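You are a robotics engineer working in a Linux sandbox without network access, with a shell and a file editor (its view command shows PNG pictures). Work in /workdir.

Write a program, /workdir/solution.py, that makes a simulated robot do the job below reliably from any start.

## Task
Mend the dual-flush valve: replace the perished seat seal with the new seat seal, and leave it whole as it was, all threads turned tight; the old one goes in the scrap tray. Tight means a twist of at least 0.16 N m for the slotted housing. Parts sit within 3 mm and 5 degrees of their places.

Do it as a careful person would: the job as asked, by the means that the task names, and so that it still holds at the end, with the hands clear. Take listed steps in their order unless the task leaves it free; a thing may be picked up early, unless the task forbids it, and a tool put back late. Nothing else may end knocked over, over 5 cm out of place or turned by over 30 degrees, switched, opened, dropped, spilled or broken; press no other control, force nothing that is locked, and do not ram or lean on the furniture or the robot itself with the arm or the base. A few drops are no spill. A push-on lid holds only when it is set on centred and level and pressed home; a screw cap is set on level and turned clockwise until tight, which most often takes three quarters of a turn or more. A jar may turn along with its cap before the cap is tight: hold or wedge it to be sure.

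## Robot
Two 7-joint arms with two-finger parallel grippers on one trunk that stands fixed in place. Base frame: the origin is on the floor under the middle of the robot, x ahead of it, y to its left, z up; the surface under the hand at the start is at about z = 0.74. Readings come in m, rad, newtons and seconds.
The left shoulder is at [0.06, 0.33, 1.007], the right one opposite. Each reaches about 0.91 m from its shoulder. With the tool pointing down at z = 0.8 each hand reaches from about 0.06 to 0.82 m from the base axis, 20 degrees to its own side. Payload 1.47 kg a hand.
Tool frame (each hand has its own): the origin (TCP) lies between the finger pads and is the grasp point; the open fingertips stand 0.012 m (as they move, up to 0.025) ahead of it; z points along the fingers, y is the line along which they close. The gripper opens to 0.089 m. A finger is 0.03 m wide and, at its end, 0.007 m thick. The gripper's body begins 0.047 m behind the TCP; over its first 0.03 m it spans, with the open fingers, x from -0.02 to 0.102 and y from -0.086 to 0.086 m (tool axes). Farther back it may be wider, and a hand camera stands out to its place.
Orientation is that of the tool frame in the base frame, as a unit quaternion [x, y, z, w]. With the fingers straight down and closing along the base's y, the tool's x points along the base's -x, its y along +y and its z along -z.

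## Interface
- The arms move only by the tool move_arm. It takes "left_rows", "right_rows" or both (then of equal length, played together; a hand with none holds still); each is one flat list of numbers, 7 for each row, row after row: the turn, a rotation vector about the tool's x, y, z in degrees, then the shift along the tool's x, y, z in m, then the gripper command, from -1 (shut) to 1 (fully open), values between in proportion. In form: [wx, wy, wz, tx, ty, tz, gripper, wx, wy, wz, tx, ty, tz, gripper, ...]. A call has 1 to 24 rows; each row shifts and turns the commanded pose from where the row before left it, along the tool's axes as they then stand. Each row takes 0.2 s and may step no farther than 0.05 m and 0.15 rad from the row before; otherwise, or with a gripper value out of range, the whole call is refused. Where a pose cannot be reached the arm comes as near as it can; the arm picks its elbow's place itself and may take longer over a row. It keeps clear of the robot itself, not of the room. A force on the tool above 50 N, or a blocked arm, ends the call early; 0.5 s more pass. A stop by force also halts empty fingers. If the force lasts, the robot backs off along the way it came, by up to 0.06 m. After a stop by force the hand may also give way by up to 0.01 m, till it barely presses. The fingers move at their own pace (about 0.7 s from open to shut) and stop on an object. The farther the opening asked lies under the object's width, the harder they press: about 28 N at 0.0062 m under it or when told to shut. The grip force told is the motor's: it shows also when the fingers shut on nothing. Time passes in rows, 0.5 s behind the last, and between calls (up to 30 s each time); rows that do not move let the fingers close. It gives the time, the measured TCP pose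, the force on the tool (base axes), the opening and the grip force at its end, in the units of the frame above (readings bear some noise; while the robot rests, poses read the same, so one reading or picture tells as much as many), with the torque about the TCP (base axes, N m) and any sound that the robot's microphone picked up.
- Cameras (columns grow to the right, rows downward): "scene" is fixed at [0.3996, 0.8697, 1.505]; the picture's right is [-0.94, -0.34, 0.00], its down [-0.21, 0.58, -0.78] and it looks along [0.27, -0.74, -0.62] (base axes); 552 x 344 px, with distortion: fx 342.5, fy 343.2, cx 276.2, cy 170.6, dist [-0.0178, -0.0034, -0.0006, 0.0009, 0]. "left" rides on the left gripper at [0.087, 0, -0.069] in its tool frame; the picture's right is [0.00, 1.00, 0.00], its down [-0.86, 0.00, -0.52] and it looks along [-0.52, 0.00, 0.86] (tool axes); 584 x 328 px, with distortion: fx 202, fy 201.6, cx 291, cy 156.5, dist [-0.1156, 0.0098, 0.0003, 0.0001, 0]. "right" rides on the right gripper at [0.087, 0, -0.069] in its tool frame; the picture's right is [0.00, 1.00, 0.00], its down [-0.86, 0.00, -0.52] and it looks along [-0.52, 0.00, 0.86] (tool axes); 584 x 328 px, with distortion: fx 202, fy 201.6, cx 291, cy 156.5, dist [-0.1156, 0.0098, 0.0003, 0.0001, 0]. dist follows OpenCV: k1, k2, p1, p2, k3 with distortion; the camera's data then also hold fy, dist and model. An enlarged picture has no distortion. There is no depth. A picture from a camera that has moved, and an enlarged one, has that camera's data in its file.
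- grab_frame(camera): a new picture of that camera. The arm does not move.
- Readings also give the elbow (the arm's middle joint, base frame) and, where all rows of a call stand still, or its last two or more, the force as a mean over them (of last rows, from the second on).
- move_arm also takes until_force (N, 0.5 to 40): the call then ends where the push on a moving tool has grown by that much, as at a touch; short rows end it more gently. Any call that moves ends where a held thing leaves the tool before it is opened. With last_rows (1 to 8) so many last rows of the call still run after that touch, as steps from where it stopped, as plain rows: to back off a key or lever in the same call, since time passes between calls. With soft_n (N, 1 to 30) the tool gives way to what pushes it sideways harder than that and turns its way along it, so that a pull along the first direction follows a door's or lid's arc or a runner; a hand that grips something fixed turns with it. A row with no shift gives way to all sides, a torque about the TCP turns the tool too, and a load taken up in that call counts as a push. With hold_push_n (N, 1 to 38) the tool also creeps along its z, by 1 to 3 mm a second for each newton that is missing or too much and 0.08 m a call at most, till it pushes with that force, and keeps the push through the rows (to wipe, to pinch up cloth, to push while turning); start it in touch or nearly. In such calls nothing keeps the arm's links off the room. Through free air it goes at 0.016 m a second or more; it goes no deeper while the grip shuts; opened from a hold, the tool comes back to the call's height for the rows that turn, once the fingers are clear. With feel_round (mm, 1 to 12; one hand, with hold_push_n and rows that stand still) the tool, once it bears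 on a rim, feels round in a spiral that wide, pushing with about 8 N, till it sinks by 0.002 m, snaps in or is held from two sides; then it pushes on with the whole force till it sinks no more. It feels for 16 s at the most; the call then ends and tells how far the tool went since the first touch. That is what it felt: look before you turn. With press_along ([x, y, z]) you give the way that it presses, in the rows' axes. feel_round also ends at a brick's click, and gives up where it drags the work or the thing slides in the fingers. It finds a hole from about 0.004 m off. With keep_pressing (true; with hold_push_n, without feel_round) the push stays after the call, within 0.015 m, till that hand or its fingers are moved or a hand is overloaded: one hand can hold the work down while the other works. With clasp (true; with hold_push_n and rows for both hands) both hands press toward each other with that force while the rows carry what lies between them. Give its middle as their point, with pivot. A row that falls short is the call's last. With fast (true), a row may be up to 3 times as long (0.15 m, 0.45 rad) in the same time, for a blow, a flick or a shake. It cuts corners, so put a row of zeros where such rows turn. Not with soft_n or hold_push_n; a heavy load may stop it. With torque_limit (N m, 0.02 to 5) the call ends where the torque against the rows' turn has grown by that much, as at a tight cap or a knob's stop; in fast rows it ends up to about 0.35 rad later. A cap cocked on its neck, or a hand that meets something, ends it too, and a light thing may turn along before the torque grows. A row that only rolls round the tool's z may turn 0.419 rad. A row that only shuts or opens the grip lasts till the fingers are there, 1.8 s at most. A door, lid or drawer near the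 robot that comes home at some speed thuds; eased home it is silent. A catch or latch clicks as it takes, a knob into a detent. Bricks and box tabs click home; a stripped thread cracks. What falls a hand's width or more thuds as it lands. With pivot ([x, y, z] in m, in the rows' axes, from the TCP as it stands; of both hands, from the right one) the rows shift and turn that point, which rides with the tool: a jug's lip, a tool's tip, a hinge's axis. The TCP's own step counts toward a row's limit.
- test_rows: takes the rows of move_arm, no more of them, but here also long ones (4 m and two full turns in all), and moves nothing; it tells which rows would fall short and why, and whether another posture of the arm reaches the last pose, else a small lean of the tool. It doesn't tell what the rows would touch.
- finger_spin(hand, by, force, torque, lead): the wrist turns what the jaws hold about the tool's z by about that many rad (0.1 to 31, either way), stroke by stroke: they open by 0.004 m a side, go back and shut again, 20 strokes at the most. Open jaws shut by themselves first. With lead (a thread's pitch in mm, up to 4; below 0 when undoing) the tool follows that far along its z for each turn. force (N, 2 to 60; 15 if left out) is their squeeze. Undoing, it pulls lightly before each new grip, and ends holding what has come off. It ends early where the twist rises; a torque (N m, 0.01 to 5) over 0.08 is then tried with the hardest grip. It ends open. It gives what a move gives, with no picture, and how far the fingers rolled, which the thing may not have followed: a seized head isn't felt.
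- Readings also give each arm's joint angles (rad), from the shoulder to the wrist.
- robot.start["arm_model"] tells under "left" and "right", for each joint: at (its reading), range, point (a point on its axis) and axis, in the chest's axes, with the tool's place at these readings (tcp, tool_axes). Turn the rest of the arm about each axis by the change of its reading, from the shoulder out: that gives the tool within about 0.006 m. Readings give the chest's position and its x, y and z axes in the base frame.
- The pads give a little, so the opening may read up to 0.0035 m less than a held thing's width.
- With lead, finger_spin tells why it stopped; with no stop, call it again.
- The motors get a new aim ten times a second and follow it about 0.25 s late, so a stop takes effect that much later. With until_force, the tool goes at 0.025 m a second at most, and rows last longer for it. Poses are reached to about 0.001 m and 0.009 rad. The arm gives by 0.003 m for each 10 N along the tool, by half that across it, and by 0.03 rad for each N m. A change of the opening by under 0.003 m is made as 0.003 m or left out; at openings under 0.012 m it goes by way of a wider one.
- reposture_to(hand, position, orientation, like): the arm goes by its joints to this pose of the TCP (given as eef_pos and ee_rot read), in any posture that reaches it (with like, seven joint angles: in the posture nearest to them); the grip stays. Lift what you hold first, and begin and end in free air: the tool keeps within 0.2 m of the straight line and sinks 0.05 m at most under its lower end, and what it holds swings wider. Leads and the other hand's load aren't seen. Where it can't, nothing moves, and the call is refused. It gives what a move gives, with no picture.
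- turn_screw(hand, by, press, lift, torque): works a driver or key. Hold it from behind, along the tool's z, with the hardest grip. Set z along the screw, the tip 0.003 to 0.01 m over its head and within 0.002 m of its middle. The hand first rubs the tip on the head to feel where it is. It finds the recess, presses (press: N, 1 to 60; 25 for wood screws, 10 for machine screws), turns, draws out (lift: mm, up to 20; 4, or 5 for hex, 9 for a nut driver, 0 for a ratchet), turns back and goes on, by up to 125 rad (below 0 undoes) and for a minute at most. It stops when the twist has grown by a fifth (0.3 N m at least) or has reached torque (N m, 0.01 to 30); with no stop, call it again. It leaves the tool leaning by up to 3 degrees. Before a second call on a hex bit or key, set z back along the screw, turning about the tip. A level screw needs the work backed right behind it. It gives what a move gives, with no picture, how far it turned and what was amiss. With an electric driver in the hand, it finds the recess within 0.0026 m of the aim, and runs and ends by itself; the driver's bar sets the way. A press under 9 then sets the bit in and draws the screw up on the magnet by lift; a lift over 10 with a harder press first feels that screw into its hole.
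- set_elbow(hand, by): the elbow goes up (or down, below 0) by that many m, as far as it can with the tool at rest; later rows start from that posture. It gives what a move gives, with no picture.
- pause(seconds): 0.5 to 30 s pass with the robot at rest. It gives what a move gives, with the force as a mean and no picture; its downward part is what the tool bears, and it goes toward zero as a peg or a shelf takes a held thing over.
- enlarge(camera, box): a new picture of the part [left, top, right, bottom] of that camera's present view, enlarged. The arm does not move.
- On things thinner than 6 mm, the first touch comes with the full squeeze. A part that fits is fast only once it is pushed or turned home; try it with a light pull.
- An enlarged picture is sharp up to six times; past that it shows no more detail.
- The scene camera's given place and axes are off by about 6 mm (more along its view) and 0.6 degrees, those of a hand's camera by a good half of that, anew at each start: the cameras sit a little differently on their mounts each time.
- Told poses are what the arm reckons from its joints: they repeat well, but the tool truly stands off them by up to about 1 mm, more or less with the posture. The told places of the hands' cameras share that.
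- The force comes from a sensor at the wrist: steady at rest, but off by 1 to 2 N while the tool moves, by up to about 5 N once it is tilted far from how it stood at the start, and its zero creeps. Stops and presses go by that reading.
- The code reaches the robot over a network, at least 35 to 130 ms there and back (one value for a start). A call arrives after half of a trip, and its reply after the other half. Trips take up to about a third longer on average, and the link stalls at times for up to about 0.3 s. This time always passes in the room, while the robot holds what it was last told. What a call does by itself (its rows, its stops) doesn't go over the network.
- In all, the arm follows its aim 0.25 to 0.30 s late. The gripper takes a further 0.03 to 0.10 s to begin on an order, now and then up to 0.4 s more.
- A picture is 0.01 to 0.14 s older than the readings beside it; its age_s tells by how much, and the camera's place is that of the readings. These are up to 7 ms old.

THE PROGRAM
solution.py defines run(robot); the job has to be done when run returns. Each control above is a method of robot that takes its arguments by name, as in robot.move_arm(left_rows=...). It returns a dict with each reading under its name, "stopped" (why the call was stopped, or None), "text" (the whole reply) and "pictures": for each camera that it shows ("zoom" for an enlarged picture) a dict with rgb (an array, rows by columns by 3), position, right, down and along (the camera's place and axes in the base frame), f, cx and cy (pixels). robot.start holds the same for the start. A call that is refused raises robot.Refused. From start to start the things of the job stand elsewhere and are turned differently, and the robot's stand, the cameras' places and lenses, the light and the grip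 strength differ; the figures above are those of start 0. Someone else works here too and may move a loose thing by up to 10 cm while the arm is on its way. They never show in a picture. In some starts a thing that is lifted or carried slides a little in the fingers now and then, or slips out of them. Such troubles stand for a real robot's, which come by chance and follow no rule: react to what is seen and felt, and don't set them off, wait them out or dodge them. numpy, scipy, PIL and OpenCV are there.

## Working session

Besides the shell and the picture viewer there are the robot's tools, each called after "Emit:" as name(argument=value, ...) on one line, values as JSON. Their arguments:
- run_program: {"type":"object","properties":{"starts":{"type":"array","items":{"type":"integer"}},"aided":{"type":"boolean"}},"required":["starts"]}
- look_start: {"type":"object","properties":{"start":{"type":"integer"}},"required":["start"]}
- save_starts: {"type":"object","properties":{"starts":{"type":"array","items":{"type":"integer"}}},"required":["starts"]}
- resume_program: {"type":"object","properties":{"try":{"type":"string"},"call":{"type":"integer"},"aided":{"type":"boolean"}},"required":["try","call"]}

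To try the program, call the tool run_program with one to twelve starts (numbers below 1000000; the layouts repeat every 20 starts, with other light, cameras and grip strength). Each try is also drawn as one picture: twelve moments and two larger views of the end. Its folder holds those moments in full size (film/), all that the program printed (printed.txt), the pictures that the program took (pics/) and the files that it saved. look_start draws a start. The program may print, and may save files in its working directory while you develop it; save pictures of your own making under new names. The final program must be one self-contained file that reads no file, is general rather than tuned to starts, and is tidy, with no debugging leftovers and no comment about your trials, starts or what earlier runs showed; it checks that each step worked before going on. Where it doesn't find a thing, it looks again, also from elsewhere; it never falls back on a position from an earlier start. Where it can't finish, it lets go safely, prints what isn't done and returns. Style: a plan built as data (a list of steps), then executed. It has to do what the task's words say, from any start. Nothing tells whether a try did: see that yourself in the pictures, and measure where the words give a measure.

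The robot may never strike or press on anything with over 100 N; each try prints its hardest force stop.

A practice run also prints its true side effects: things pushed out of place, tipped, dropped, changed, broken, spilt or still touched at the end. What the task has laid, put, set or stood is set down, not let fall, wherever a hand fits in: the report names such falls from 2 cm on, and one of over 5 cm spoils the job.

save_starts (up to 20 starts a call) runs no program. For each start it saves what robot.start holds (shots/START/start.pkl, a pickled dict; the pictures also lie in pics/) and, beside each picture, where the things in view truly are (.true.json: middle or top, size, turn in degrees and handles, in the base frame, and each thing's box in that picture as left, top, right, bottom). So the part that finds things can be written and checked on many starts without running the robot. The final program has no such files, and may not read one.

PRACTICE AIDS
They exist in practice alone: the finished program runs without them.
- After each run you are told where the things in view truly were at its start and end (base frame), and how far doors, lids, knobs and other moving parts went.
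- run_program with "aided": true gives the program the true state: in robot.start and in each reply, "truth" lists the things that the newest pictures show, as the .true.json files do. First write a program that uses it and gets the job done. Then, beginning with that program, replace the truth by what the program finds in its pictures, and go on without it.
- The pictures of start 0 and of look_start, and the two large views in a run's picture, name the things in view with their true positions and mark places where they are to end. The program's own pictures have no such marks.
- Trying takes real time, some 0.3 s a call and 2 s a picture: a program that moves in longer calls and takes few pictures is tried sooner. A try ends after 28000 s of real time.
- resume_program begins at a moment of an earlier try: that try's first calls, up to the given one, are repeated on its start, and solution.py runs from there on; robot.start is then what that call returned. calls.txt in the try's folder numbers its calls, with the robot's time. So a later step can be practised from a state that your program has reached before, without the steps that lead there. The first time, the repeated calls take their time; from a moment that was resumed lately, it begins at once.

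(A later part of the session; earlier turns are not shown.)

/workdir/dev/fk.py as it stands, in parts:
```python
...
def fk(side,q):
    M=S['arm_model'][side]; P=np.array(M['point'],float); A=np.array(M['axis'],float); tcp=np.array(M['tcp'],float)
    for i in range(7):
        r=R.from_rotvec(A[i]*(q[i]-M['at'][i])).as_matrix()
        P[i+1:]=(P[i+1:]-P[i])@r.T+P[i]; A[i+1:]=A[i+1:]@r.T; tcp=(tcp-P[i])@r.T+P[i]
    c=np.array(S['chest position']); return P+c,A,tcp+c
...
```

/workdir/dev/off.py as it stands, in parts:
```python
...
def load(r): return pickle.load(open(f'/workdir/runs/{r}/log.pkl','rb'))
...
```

```bash
cd /workdir; for s in 202 205 201 206 207 208; do echo "== $s"; grep -E "^(RESULT|Trouble|harness|  UN|  COAX True|  choose)|leant|pressed|struck" runs/067_start$s/dev.txt | sed -e 's/Trouble while trying to get/T/; s/; the commanded pose.*//; s/ room.* of.*//' | grep -B1 -E "leant|pressed|struck" | cut -c1-170; done; cat > /tmp/c.py <<'E'
import sys; sys.path.insert(0,'dev')
from fk import *
np.set_printoptions(precision=3,suppress=True,linewidth=200)
for run,V in (('067_start202',[.61,-.04]),('067_start201',[.66,-.19]),('067_start206',[.61,-.34])):
    C=pickle.load(open(f'/workdir/runs/{run}/calls.pkl','rb')); print(run,V); last=None
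    for n,st,k,r in C:
        if n in('move_arm','reposture_to') and 'leant' in r['text']:
            side='left' if 'left fore' in r['text'] or 'the left' in r['text'] else 'right'
            for x in (last,r):
                q=x[side+'_joint angles']; P,A,t=fk(side,q); print(n,x['t'],side,np.array(q),np.array(x[side+'_eef_pos']),'J6',P[5],A[5],'fore',A[4],'J7',P[6],A[6])
        if 't' in r and 'left_joint angles' in r: last=r
E
python3 /tmp/c.py
```

```text
== 202
  choose right pick at [-0.03  0.28] d 0.77 lean 42 swing -10
   ! t=260.3 ['the right forearm leant on something, up to 28 N']
   ! t=262.5 ['the right forearm leant on something, up to 40 N', 'hardest press of base, trunk or arm so far: 40 N', 'stopped in row 5 (right hand): the arm was blocked 
T: stopped in row 5 (right hand): the arm was blocked (forearm on something outside)
   ! t=266.2 ['the right forearm leant on something, up to 14 N', 'hardest press of base, trunk or arm so far: 40 N']
   ! t=268.1 ['the right forearm leant on something, up to 4 N', 'hardest press of base, trunk or arm so far: 40 N']
== 205
== 201
  choose right pick at [0.05 0.27] d 0.77 lean 42 swing -13
   ! t=434.6 ['the right forearm leant on something, up to 49 N', 'hardest press of base, trunk or arm so far: 49 N', 'stopped in row 24 (right hand): the arm was blocked
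T: stopped in row 24 (right hand): the arm was blocked (forearm on something outside)
   ! t=438.2 ['the right forearm leant on something, up to 17 N', 'hardest press of base, trunk or arm so far: 49 N']
== 206
  choose right pick at [0.05 0.28] d 0.66 lean 42 swing -14
   ! t=590.1 ['the right forearm leant on something, up to 30 N']
   ! t=591.7 ['the right forearm leant on something, up to 27 N']
   ! t=593.7 ['the right forearm leant on something, up to 27 N']
  UNPROP t 593.7
   ! t=596.1 ['the right forearm leant on something, up to 12 N', 'heard: pop']
== 207
== 208
067_start202 [0.61, -0.04]
move_arm 254.9 right [ 0.445  1.086  0.419  1.36  -0.899  0.084 -2.742] [0.584 0.239 0.775] J6 [0.489 0.042 0.912] [-0.928  0.261 -0.265] fore [ 0.372  0.618 -0.693] J7 [0.529 0.156 0.886] [ 0.369  0.554 -0.747]
move_arm 260.3 right [ 0.288  1.183  0.621  1.279 -0.969  0.182 -2.883] [0.619 0.222 0.78 ] J6 [0.52  0.024 0.913] [-0.92   0.351 -0.172] fore [ 0.38   0.694 -0.612] J7 [0.567 0.135 0.891] [ 0.356  0.568 -0.742]
move_arm 260.3 right [ 0.288  1.183  0.621  1.279 -0.969  0.182 -2.883] [0.619 0.222 0.78 ] J6 [0.52  0.024 0.913] [-0.92   0.351 -0.172] fore [ 0.38   0.694 -0.612] J7 [0.567 0.135 0.891] [ 0.356  0.568 -0.742]
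move_arm 262.5 right [ 0.278  1.197  0.654  1.262 -0.956  0.197 -2.927] [0.622 0.225 0.786] J6 [0.521 0.026 0.916] [-0.918  0.371 -0.141] fore [ 0.379  0.711 -0.593] J7 [0.57  0.138 0.895] [ 0.348  0.58  -0.737]
move_arm 264.6 right [ 0.278  1.197  0.654  1.262 -0.956  0.197 -2.929] [0.622 0.225 0.786] J6 [0.521 0.026 0.916] [-0.918  0.371 -0.141] fore [ 0.379  0.711 -0.593] J7 [0.57  0.138 0.895] [ 0.348  0.58  -0.737]
move_arm 266.2 right [ 0.257  1.159  0.679  1.279 -0.946  0.223 -2.936] [0.627 0.221 0.808] J6 [0.524 0.024 0.938] [-0.913  0.382 -0.141] fore [ 0.391  0.725 -0.568] J7 [0.573 0.135 0.917] [ 0.356  0.58  -0.733]
move_arm 266.2 right [ 0.257  1.159  0.679  1.279 -0.946  0.223 -2.936] [0.627 0.221 0.808] J6 [0.524 0.024 0.938] [-0.913  0.382 -0.141] fore [ 0.391  0.725 -0.568] J7 [0.573 0.135 0.917] [ 0.356  0.58  -0.733]
move_arm 268.1 right [ 0.136  0.934  1.061  1.154 -0.841  0.709 -3.063] [0.629 0.22  1.046] J6 [0.517 0.027 1.174] [-0.879  0.474 -0.056] fore [ 0.477  0.871 -0.118] J7 [0.576 0.133 1.155] [ 0.358  0.576 -0.735]
067_start201 [0.66, -0.19]
move_arm 428.7 right [ 0.098  1.108  0.534  1.379 -0.995  0.113 -2.772] [0.706 0.084 0.775] J6 [ 0.571 -0.089  0.913] [-0.849  0.469 -0.243] fore [ 0.496  0.551 -0.671] J7 [0.635 0.014 0.888] [ 0.473  0.47  -0.746]
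move_arm 434.6 right [-0.023  1.216  0.74   1.285 -1.009  0.222 -2.971] [0.732 0.074 0.789] J6 [ 0.593 -0.1    0.919] [-0.812  0.573 -0.111] fore [ 0.525  0.635 -0.566] J7 [ 0.665 -0.002  0.899] [ 0.456  0.505 -0.732]
move_arm 436.6 right [-0.021  1.218  0.74   1.286 -1.009  0.222 -2.971] [0.732 0.075 0.789] J6 [ 0.592 -0.099  0.918] [-0.814  0.571 -0.108] fore [ 0.522  0.636 -0.568] J7 [ 0.663 -0.001  0.898] [ 0.453  0.506 -0.734]
move_arm 438.2 right [-0.047  1.176  0.761  1.299 -0.997  0.248 -2.976] [0.74  0.066 0.814] J6 [ 0.596 -0.106  0.942] [-0.801  0.587 -0.116] fore [ 0.547  0.639 -0.541] J7 [ 0.67  -0.009  0.923] [ 0.471  0.498 -0.729]
067_start206 [0.61, -0.34]
move_arm 584.7 right [ 2.709 -1.014 -2.309  1.761 -1.82   0.197 -2.152] [ 0.665 -0.058  0.78 ] J6 [ 0.55  -0.228  0.937] [-0.831  0.052 -0.553] fore [ 0.476  0.58  -0.661] J7 [ 0.586 -0.119  0.893] [ 0.523  0.41  -0.747]
move_arm 590.1 right [ 2.644 -1.058 -2.295  1.716 -1.6    0.168 -2.464] [ 0.697 -0.091  0.79 ] J6 [ 0.564 -0.261  0.932] [-0.85   0.316 -0.421] fore [ 0.526  0.558 -0.642] J7 [ 0.619 -0.155  0.9  ] [ 0.523  0.422 -0.74 ]
move_arm 590.1 right [ 2.644 -1.058 -2.295  1.716 -1.6    0.168 -2.464] [ 0.697 -0.091  0.79 ] J6 [ 0.564 -0.261  0.932] [-0.85   0.316 -0.421] fore [ 0.526  0.558 -0.642] J7 [ 0.619 -0.155  0.9  ] [ 0.523  0.422 -0.74 ]
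move_arm 591.7 right [ 2.625 -1.079 -2.285  1.702 -1.557  0.171 -2.532] [ 0.706 -0.102  0.789] J6 [ 0.567 -0.269  0.928] [-0.844  0.376 -0.383] fore [ 0.536  0.557 -0.634] J7 [ 0.627 -0.165  0.899] [ 0.524  0.423 -0.739]
move_arm 591.7 right [ 2.625 -1.079 -2.285  1.702 -1.557  0.171 -2.532] [ 0.706 -0.102  0.789] J6 [ 0.567 -0.269  0.928] [-0.844  0.376 -0.383] fore [ 0.536  0.557 -0.634] J7 [ 0.627 -0.165  0.899] [ 0.524  0.423 -0.739]
move_arm 593.7 right [ 2.587 -1.033 -2.246  1.747 -1.45   0.201 -2.613] [ 0.704 -0.107  0.808] J6 [ 0.561 -0.27   0.949] [-0.834  0.445 -0.326] fore [ 0.545  0.567 -0.618] J7 [ 0.626 -0.17   0.92 ] [ 0.516  0.417 -0.749]
move_arm 593.7 right [ 2.587 -1.033 -2.246  1.747 -1.45   0.201 -2.613] [ 0.704 -0.107  0.808] J6 [ 0.561 -0.27   0.949] [-0.834  0.445 -0.326] fore [ 0.545  0.567 -0.618] J7 [ 0.626 -0.17   0.92 ] [ 0.516  0.417 -0.749]
move_arm 596.1 right [ 2.328 -0.841 -1.712  1.709 -0.963  0.651 -2.971] [ 0.707 -0.113  1.046] J6 [ 0.541 -0.259  1.18 ] [-0.705  0.7   -0.109] fore [ 0.706  0.681 -0.196] J7 [ 0.628 -0.174  1.157] [ 0.523  0.411 -0.746]
```

```bash
cd /workdir; for s in 202 205 201 206 207 208; do echo "== $s"; grep -E "^(RESULT|DROPPED|Trouble|harness|  UN|  COAX True|  exam|  near)" runs/067_start$s/dev.txt | sed -e 's/Trouble while trying to get/T/; s/; the commanded pose.*//; s/ board (.*//; s/new seat  t=[0-9.]* //; s/ yaw=.*//; s/ t [0-9.]*$//; s/q=[0-9.]* //; s/err=\[[^]]*\] //; s/^  //' | awk '{printf "%s | ",$0} /^RESULT/{print ""}' | cut -c1-420; echo; done
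```

```text
== 202
exam tilt=0.0 T=0 | near tilt=0.0 T=0 | RESULT 0 True tries 1 dt 27 | 
DROPPED off [-17.0, 9.0, 18.9] tilt 24 | exam tilt=28.7 T=24 | UNHOOK | exam tilt=12.8 T=13 | UNPROP | exam tilt=0.0 T=0 | near tilt=0.0 T=0 | RESULT 1 True tries 1 dt 80 | 
DROPPED off [-10.0, -8.0, 9.9] tilt 0 | exam tilt=0.0 T=0 | near tilt=0.0 T=0 | T: something is in the hand's way | exam tilt=0.0 T=0 | near tilt=0.0 T=0 | RESULT 2 True tries 2 dt 46 | 
DROPPED off [-12.0, -1.0, 14.9] tilt 14 | exam tilt=13.7 T=14 | UNHOOK | exam tilt=13.8 T=14 | T: stopped in row 5 (right hand): the arm was blocked (forearm on something outside) | exam tilt=13.8 T=13 | UNHOOK | exam NONE true=([0.613, 0.226, 0.749], 13) seen=True | exam NONE true=([0.613, 0.226, 0.749], 13) seen=True | exam NONE true=([0.613, 0.226, 0.749], 13) seen=True | exam NONE true=([0.613, 0.226, 0.749], 13)
DROPPED off [5.0, -11.0, 9.9] tilt 0 | exam tilt=0.0 T=0 | near tilt=0.0 T=0 | RESULT 4 True tries 1 dt 29 | 
DROPPED off [9.0, 18.0, 9.9] tilt 0 | exam tilt=0.0 T=0 | near tilt=0.0 T=0 | RESULT 5 True tries 1 dt 26 | 
DROPPED off [3.0, -9.0, 9.9] tilt 0 | exam tilt=0.0 T=0 | near tilt=0.0 T=0 | RESULT 6 True tries 1 dt 29 | 
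DROPPED off [-2.0, 19.0, 9.9] tilt 0 | exam tilt=0.0 T=0 | near tilt=0.0 T=0 | RESULT 7 True tries 1 dt 26 | 
DROPPED off [11.0, -6.0, 8.9] tilt 13 | 

== 205
exam tilt=0.0 T=0 | near tilt=0.0 T=0 | RESULT 0 True tries 1 dt 19 | 
DROPPED off [-11.0, -4.0, 19.3] tilt 26 | exam tilt=27.7 T=26 | UNHOOK | exam tilt=0.0 T=14 | near NONE true=([0.588, 0.41, 0.755], 14) seen=True | T: the new seat seal isn't where it seemed to be | exam tilt=0.0 T=14 | near NONE true=([0.588, 0.41, 0.755], 14) seen=True | T: stopped in row 4 (left hand): the held thing left the tool | exam tilt=0.0 T=14 | near NONE true=([0.586, 0.415, 0.755], 14) seen=True | T: the
DROPPED off [7.0, -12.0, 19.3] tilt 25 | exam tilt=25.3 T=25 | UNPROP | exam tilt=23.4 T=25 | near tilt=21.2 T=25 | exam tilt=0.0 T=0 | near tilt=0.0 T=0 | RESULT 2 True tries 1 dt 83 | 
DROPPED off [-1.0, -16.0, 19.3] tilt 25 | exam tilt=24.3 T=25 | UNPROP | exam tilt=24.5 T=25 | near tilt=23.9 T=25 | T: stopped in row 8 (left hand): the held thing left the tool | exam tilt=0.0 T=0 | near tilt=0.0 T=0 | RESULT 3 True tries 2 dt 102 | 
DROPPED off [-3.0, -13.0, 19.3] tilt 25 | exam tilt=24.1 T=25 | UNPROP | exam tilt=24.1 T=25 | near tilt=24.4 T=25 | T: the fingers have caught more than the new seat seal | exam tilt=24.7 T=26 | UNPROP | exam tilt=24.7 T=26 | near tilt=24.5 T=26 | exam tilt=0.0 T=0 | near tilt=0.0 T=0 | RESULT 4 True tries 2 dt 141 | 
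DROPPED off [-234.0, -358.0, 3.3] tilt 0 | exam tilt=0.0 T=0 | near tilt=0.0 T=0 | RESULT 5 True tries 1 dt 24 | 
DROPPED off [1.0, -8.0, 19.3] tilt 26 | exam tilt=23.7 T=26 | UNPROP | exam tilt=23.6 T=26 | near tilt=25.1 T=26 | exam tilt=0.0 T=0 | near tilt=0.0 T=0 | RESULT 6 True tries 1 dt 90 | 
DROPPED off [-16.0, 1.0, 19.3] tilt 26 | exam tilt=24.4 T=26 | UNHOOK | exam tilt=12.3 T=13 | UNPROP | exam tilt=12.3 T=12 | near tilt=12.0 T=12 | RESULT 7 True tries 1 dt 70 | 
DROPPED off [19.0, -10.0, 9.3] tilt 0 | 

== 201
exam tilt=0.0 T=0 | near tilt=0.0 T=0 | RESULT 0 True tries 1 dt 18 | 
DROPPED off [-18.0, 6.0, 18.5] tilt 24 | exam tilt=21.7 T=24 | near tilt=25.1 T=24 | exam tilt=0.0 T=0 | near tilt=0.0 T=0 | RESULT 1 True tries 1 dt 63 | 
DROPPED off [13.0, -7.0, 19.5] tilt 25 | exam tilt=24.1 T=25 | near tilt=23.2 T=25 | exam tilt=0.0 T=0 | near tilt=0.0 T=0 | RESULT 2 True tries 1 dt 85 | 
DROPPED off [-8.0, -9.0, 19.5] tilt 26 | exam tilt=19.5 T=26 | near tilt=25.8 T=26 | exam tilt=0.0 T=0 | near tilt=0.0 T=0 | RESULT 3 True tries 1 dt 49 | 
DROPPED off [-7.0, -10.0, 19.5] tilt 25 | exam tilt=21.8 T=25 | near tilt=25.5 T=25 | T: the fingers missed the new seat seal | exam tilt=24.0 T=25 | UNHOOK | exam tilt=15.4 T=16 | UNPROP | exam tilt=13.7 T=14 | near tilt=13.8 T=14 | RESULT 4 True tries 2 dt 109 | 
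DROPPED off [12.0, -15.0, 19.5] tilt 25 | exam tilt=23.8 T=25 | UNHOOK | exam tilt=13.7 T=14 | T: stopped in row 24 (right hand): the arm was blocked (forearm on something outside) | exam tilt=0.0 T=0 | T: the hand can't get at the place of the new seat seal | exam tilt=0.0 T=0 | near tilt=4.8 T=0 | RESULT 5 True tries 3 dt 93 | 
DROPPED off [-27.0, -6.0, 16.5] tilt 19 | exam tilt=15.3 T=19 | near tilt=18.5 T=19 | exam tilt=0.0 T=0 | near tilt=0.0 T=0 | RESULT 6 True tries 1 dt 70 | 
DROPPED off [-5.0, 8.0, 18.5] tilt 23 | exam tilt=22.8 T=23 | UNHOOK | exam tilt=13.7 T=14 | UNPROP | exam tilt=0.0 T=0 | near NONE true=([0.644, 0.192, 0.75], 0) seen=True | T: the new seat seal isn't where it seemed to be | exam tilt=0.0 T=0 | near tilt=6.2 T=0 | RESULT 7 True tries 2 dt 89 | 
DROPPED off [-30.0, -2.0, 14.5] tilt 14 | 

== 206
exam tilt=0.0 T=0 | near tilt=0.0 T=0 | RESULT 0 True tries 1 dt 19 | 
DROPPED off [7.0, -13.0, 19.9] tilt 26 | exam tilt=24.4 T=26 | UNHOOK | exam tilt=0.0 T=0 | near tilt=0.0 T=0 | RESULT 1 True tries 1 dt 45 | 
DROPPED off [-2.0, 9.0, 19.9] tilt 26 | exam tilt=25.1 T=26 | UNHOOK | exam tilt=16.3 T=16 | UNPROP | exam tilt=13.7 T=13 | near tilt=13.0 T=13 | RESULT 2 True tries 1 dt 64 | 
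DROPPED off [-2.0, -19.0, 18.9] tilt 23 | exam tilt=21.8 T=23 | UNHOOK | exam tilt=15.3 T=16 | UNPROP | exam tilt=11.9 T=12 | near NONE true=([0.571, -0.126, 0.744], 0) seen=True | T: the new seat seal isn't where it seemed to be | exam tilt=4.2 T=0 | near tilt=0.7 T=0 | RESULT 3 True tries 2 dt 86 | 
DROPPED off [0.0, -9.0, 19.9] tilt 26 | exam NONE true=([0.654, -0.038, 0.76], 26) seen=True | exam tilt=24.6 T=26 | UNHOOK | exam NONE true=([0.656, -0.074, 0.754], 16) seen=True | exam tilt=90.0 T=16 | exam NONE true=([0.656, -0.074, 0.754], 16) seen=True | exam NONE true=([0.656, -0.074, 0.754], 16) seen=True | near NONE true=([0.656, -0.074, 0.754], 16) seen=True | T: the new seat seal isn't where it seemed to be
DROPPED off [-18.0, 19.0, 17.9] tilt 21 | exam tilt=21.1 T=21 | UNHOOK | exam tilt=14.3 T=14 | UNPROP | exam tilt=12.0 T=11 | near tilt=11.6 T=11 | RESULT 5 True tries 1 dt 71 | 
DROPPED off [18.0, -10.0, 18.9] tilt 22 | exam tilt=21.2 T=22 | UNHOOK | exam NONE true=([0.68, -0.053, 0.755], 12) seen=True | exam tilt=14.0 T=12 | UNPROP | exam tilt=0.0 T=0 | T: the hand can't get at the place of the new seat seal | exam tilt=0.0 T=0 | near tilt=0.0 T=0 | exam tilt=0.0 T=0 | near tilt=0.0 T=0 | RESULT 6 True tries 2 dt 129 | 
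DROPPED off [-9.0, 12.0, 18.9] tilt 22 | exam tilt=21.8 T=22 | UNHOOK | exam tilt=13.1 T=14 | UNPROP | exam tilt=9.5 T=9 | near tilt=9.4 T=9 | RESULT 7 True tries 1 dt 82 | 
DROPPED off [-10.0, 6.0, 19.9] tilt 24 | 

== 207
exam tilt=0.0 T=0 | near tilt=0.0 T=0 | RESULT 0 True tries 1 dt 18 | 
DROPPED off [-4.0, 11.0, 19.3] tilt 25 | exam tilt=24.0 T=25 | UNHOOK | exam tilt=0.0 T=0 | near tilt=0.0 T=0 | T: the new seat seal has left the fingers | exam tilt=0.0 T=0 | near tilt=0.0 T=0 | T: something is in the hand's way | exam tilt=0.0 T=0 | near tilt=0.0 T=0 | RESULT 1 True tries 3 dt 92 | 
DROPPED off [1.0, -24.0, 14.3] tilt 16 | exam tilt=15.4 T=16 | UNHOOK | exam tilt=15.6 T=16 | UNPROP | exam tilt=13.3 T=13 | near tilt=12.5 T=13 | RESULT 2 True tries 1 dt 70 | 
DROPPED off [17.0, 8.0, 19.3] tilt 25 | exam tilt=24.2 T=25 | UNHOOK | exam tilt=18.4 T=18 | UNPROP | exam tilt=0.0 T=0 | T: the hand can't get at the place of the new seat seal | exam tilt=0.0 T=0 | near tilt=0.0 T=0 | RESULT 3 True tries 2 dt 96 | 
DROPPED off [-13.0, 10.0, 19.3] tilt 25 | exam tilt=28.8 T=25 | UNHOOK | exam tilt=0.0 T=14 | near NONE true=([0.606, 0.38, 0.755], 14) seen=True | T: the new seat seal isn't where it seemed to be | exam tilt=0.0 T=14 | exam tilt=10.0 T=14 | UNPROP | exam tilt=0.0 T=0 | near tilt=0.0 T=0 | RESULT 4 True tries 2 dt 96 | 
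DROPPED off [-13.0, 10.0, 19.3] tilt 26 | exam tilt=28.2 T=26 | UNHOOK | exam tilt=14.5 T=22 | UNPROP | exam tilt=0.0 T=0 | near tilt=0.0 T=0 | RESULT 5 True tries 1 dt 71 | 
DROPPED off [1.0, 13.0, 7.3] tilt 9 | exam tilt=0.0 T=9 | exam NONE true=([0.643, 0.385, 0.748], 9) seen=True | exam NONE true=([0.643, 0.385, 0.748], 9) seen=True | near tilt=9.6 T=9 | RESULT 6 True tries 1 dt 92 | 
DROPPED off [3.0, -9.0, 9.3] tilt 0 | exam tilt=0.0 T=0 | near tilt=0.0 T=0 | RESULT 7 True tries 1 dt 27 | 
DROPPED off [-10.0, 1.0, 9.3] tilt 0 | 

== 208
exam tilt=0.0 T=0 | near tilt=0.0 T=0 | RESULT 0 True tries 1 dt 26 | 
DROPPED off [8.0, 20.0, 18.2] tilt 24 | exam tilt=23.6 T=24 | UNHOOK | exam tilt=16.1 T=16 | UNPROP | exam tilt=14.4 T=14 | near tilt=14.6 T=14 | RESULT 1 True tries 1 dt 65 | 
DROPPED off [-16.0, 3.0, 19.2] tilt 25 | exam tilt=29.3 T=25 | UNHOOK | exam tilt=12.3 T=14 | near tilt=13.1 T=14 | RESULT 2 True tries 1 dt 45 | 
DROPPED off [-14.0, -1.0, 19.2] tilt 25 | exam tilt=26.2 T=25 | UNHOOK | exam tilt=15.2 T=20 | near tilt=14.5 T=20 | RESULT 3 True tries 1 dt 53 | 
DROPPED off [5.0, 4.0, 18.2] tilt 23 | exam tilt=22.6 T=23 | UNHOOK | exam tilt=18.3 T=18 | UNPROP | exam tilt=0.0 T=0 | near tilt=0.0 T=0 | RESULT 4 True tries 1 dt 98 | 
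DROPPED off [-8.0, -11.0, 18.2] tilt 24 | exam tilt=23.8 T=24 | UNHOOK | exam tilt=11.7 T=13 | UNPROP | exam tilt=11.3 T=10 | near NONE true=([0.731, 0.1, 0.744], 0) seen=True | T: the new seat seal isn't where it seemed to be | exam tilt=0.0 T=0 | near tilt=0.0 T=0 | RESULT 5 True tries 2 dt 99 | 
DROPPED off [15.0, -5.0, 18.2] tilt 23 | exam tilt=22.2 T=23 | UNHOOK | exam tilt=18.2 T=18 | UNPROP | exam tilt=0.0 T=0 | near tilt=0.0 T=0 | RESULT 6 True tries 1 dt 91 | 
DROPPED off [8.0, -14.0, 18.2] tilt 24 | exam tilt=23.7 T=24 | UNHOOK | exam tilt=14.1 T=14 | UNPROP | exam tilt=0.0 T=0 | near tilt=0.0 T=0 | RESULT 7 True tries 1 dt 69 | 
DROPPED off [-6.0, -15.0, 19.2] tilt 25 | 
```

```bash
cd /workdir; ls; ls dev; cat dev/mk.sh; wc -l dev/p1.py dev/p2.py; diff dev/p1.py dev/p1_v11.py; diff dev/p2.py dev/p2_v11.py
```

```text
__pycache__
dev
lay.py
m.png
m1.png
m2.png
pics
runs
shots
solution.py
start0
br.pkl
br.py
br2.py
br3.py
br4.py
br5.py
br6.py
cache.pkl
cache.py
calls.py
cl.py
collect.py
e1.py
e10.py
e11.py
e2.py
e3.py
e4.py
e5.py
e6.py
e7.py
e8.py
e9.py
ep.py
ex1.pkl
ex1.py
ex2.py
final_v1.py
final_v2.py
fixt.py
fk.py
fl.py
g1.py
gc.pkl
jo.py
joints.py
lib.py
lm.py
logmont.py
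main.py
mk.sh
mkd.sh
mkr.py
mkx.py
mkz.sh
mont.py
moved.py
ns.py
off.py
p1.py
p1_v1.py
p1_v10.py
p1_v11.py
p1_v2.py
p1_v3.py
p1_v5.py
p1_v6.py
p1_v7.py
p1_v8.py
p1_v9.py
p2.py
p2_v1.py
p2_v10.py
p2_v11.py
p2_v2.py
p2_v3.py
p2_v4.py
p2_v5.py
p2_v6.py
p2_v7.py
p2_v8.py
p2_v9.py
rs.pkl
rs.py
rs2.py
seat.py
sl.py
slides.py
snap.py
snd.py
st.py
sub.py
t1.py
t10.py
t11.py
t12.py
t13.py
t14.py
t15.py
t2.py
t3.py
t4.py
t5.py
t6.py
t7.py
t8.py
t9.py
tr.py
v1.py
v2.py
v3.py
v4.py
v5.py
v6.py
v7.py
v8.py
vis.py
wb1.py
wb2.py
wb3.py
wrap.py
x1.py
x10.py
x11.py
x2.py
x3.py
x4.py
x5.py
x6.py
x7.py
x8.py
x9.py
xh.py
y1.py
z1.py
z2.py
z3.py
z4.py
cd /workdir; cat dev/p1.py dev/p2.py > dev/main.py; if [ "$1" = final ]; then cp dev/main.py solution.py; else cat dev/main.py dev/wrap.py > solution.py; fi; python3 -m py_compile solution.py && echo ok
  511 dev/p1.py
 1313 dev/p2.py
 1824 total
456d455
< STUD = 0.021            # of the pedestal's top, within the new seal
7d6
< BULGE = 0.14            # how far the wrist keeps from the tube, for its motor that may stand out to any side
329,334c328,329
<         """Go up to the safe height, drawing in or aside on the way if the joints demand it."""
<         arm = self.arm
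<         if arm.position[2] < self.safe_height() - 0.005:
<             inward, aside = -0.05 * arm.towards(arm.position), [0, 0.08 * arm.outward, 0]
<             tops = [(self.above(arm.position + step), arm.axes) for step in (0, inward, aside, inward + aside)]
<             arm.move(next(filter(arm.reaches, tops), (tops[1][0], arm.facing(arm.position, LEAN))), pace=SWIFT)
---
>         if self.arm.position[2] < self.safe_height() - 0.005:
>             self.arm.move((at_height(self.arm.position, self.safe_height()), self.arm.axes), pace=SWIFT)
509,510d503
<         wrists = positions - WRIST * axes[..., 2]
<         room = np.minimum(room, np.maximum(apart(wrists, self.tube) - BULGE, wrists[:, 2] - self.tube[2] - 0.1))
690d682
<         self.use_best_for(best.base, goal)
825,830c817,829
<     def drag(self, part, start, depth, way, all_axes):
<         """Lower a corner of the shut fingers to a place, or deeper until it touches, and draw it along; True if done."""
<         arm, fix, blocks = self.arm, self.lying[part], self.blocks(part, start[2] - depth)
<         positions = start - all_axes @ [PAD, 0, fingertips(0.0)]
<         steps = np.linspace(0, 1, 5)[:, None] * way
<         room = np.min([clearance(arm.balls(0.0, positions + step, all_axes), blocks) for step in steps], 0)
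---
>     def coax(self, part):
>         """If a part lies in a tight place, draw it a little way out by a corner of the shut fingers; True if so."""
>         arm, fix = self.arm, self.lying[part]
>         footing = part.shape.footing(fix)
>         top = part.shape.middle(fix) + part.shape.sole(-fix.axis) * UP
>         blocks, ways = self.blocks(part, footing[2]), 0.02 * turned(np.arange(0, 360, 15))[:, 0]
>         ease = np.min([block.beside(top + np.vstack([ways, 0 * UP])) for block in blocks], 0)
>         if not 0.002 < ease[-1] < min(part.shape.radius + 0.012, ease.max() - 0.003):
>             return False
>         way = ways[ease.argmax()]
>         all_axes = np.concatenate([arm.facing(top, lean, SWINGS) for lean in (LEAN, 30)])
>         positions = top - all_axes @ [PAD, 0, fingertips(0.0)]
>         room = np.min([clearance(arm.balls(0.0, positions + step, all_axes), blocks) for step in (0, way)], 0)
836c835
<         arm.feel(-(0.015 + depth) * UP, 2.5, SLOW)
---
>         arm.feel((footing[2] - top[2] - 0.013) * UP, 2.5, SLOW)
840d838
<         self.spent.pop()
843,874d840
<     def coax(self, part):
<         """If a part in a tight place has defied a pinch, draw it a little way out by its top; True if so."""
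<         fix, ways = self.lying[part], 0.02 * turned(np.arange(0, 360, 15))[:, 0]
<         floor, top = part.shape.footing(fix)[2], part.shape.middle(fix) + part.shape.sole(-fix.axis) * UP
<         ease = np.min([block.beside(top + np.vstack([ways, 0 * UP])) for block in self.blocks(part, floor)], 0)
<         if not (self.picks and 0.002 < ease[-1] < min(part.shape.radius + 0.012, ease.max() - 0.003)):
<             return False
<         all_axes = np.concatenate([self.arm.facing(top, lean, SWINGS) for lean in (LEAN, 30)])
<         return self.drag(part, top, top[2] - floor - 0.002, ways[ease.argmax()], all_axes)
< 
<     def downhill(self, part):
<         """The way down a rubber ring that lies propped up, and the hand's poses side on to that; else None."""
<         axis = self.lying[part].axis
<         if not (part.rubber and 8 < math.degrees(math.acos(min(abs(axis[2]), 1))) < 40):
<             return None, None
<         way = unit(axis * axis[2] * [1, 1, 0])
<         across = math.degrees(math.atan2(way[1], way[0])) + np.array([-90, 90])
<         return way, np.concatenate([tool_axes(across, lean) for lean in (LEAN, 30)])
< 
<     def unhook(self, part):
<         """If a rubber ring hangs over the pedestal, push it off the top by its raised edge; True if so."""
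<         middle, (way, all_axes) = part.shape.middle(self.lying[part]), self.downhill(part)
<         if way is None or apart(middle, self.board.base) > 0.035:
<             return False
<         start = at_height(middle - (part.shape.radius + 0.012) * way, self.table + STUD + 0.003)
<         return self.drag(part, start, 0.0, 0.05 * way, all_axes)
< 
<     def unprop(self, part):
<         """If a rubber ring lies propped up, draw it off its prop by its bore; True if so."""
<         middle, (way, all_axes) = part.shape.middle(self.lying[part]), self.downhill(part)
<         return way is not None and self.drag(part, middle, middle[2] - self.table - BOARD - 0.001, 0.07 * way, all_axes)
< 
896,897d861
<         if part is NEW_SEAL and found.tilt < 3 and found.base[2] > self.floor(found.base) + 0.008:
<             self.board = Fix(found.base)        # it is on its pedestal
926,928c890,893
<                 for ease in (self.unhook, self.unprop, self.coax):
<                     if ease(part):
<                         self.find_lying(part, goal)
---
>                 self.use_best_for(self.lying[part].base, goal)
>                 if self.picks and self.coax(part):
>                     self.find_lying(part, goal)
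>                     self.use_best_for(self.lying[part].base, goal)
1252a1218,1219
>         if not arm.reaches((self.above(arm.position) + 0.02 * UP, arm.axes)):
>             arm.move((self.above(arm.position - 0.05 * arm.towards(arm.position)), arm.facing(arm.position, LEAN)))
```

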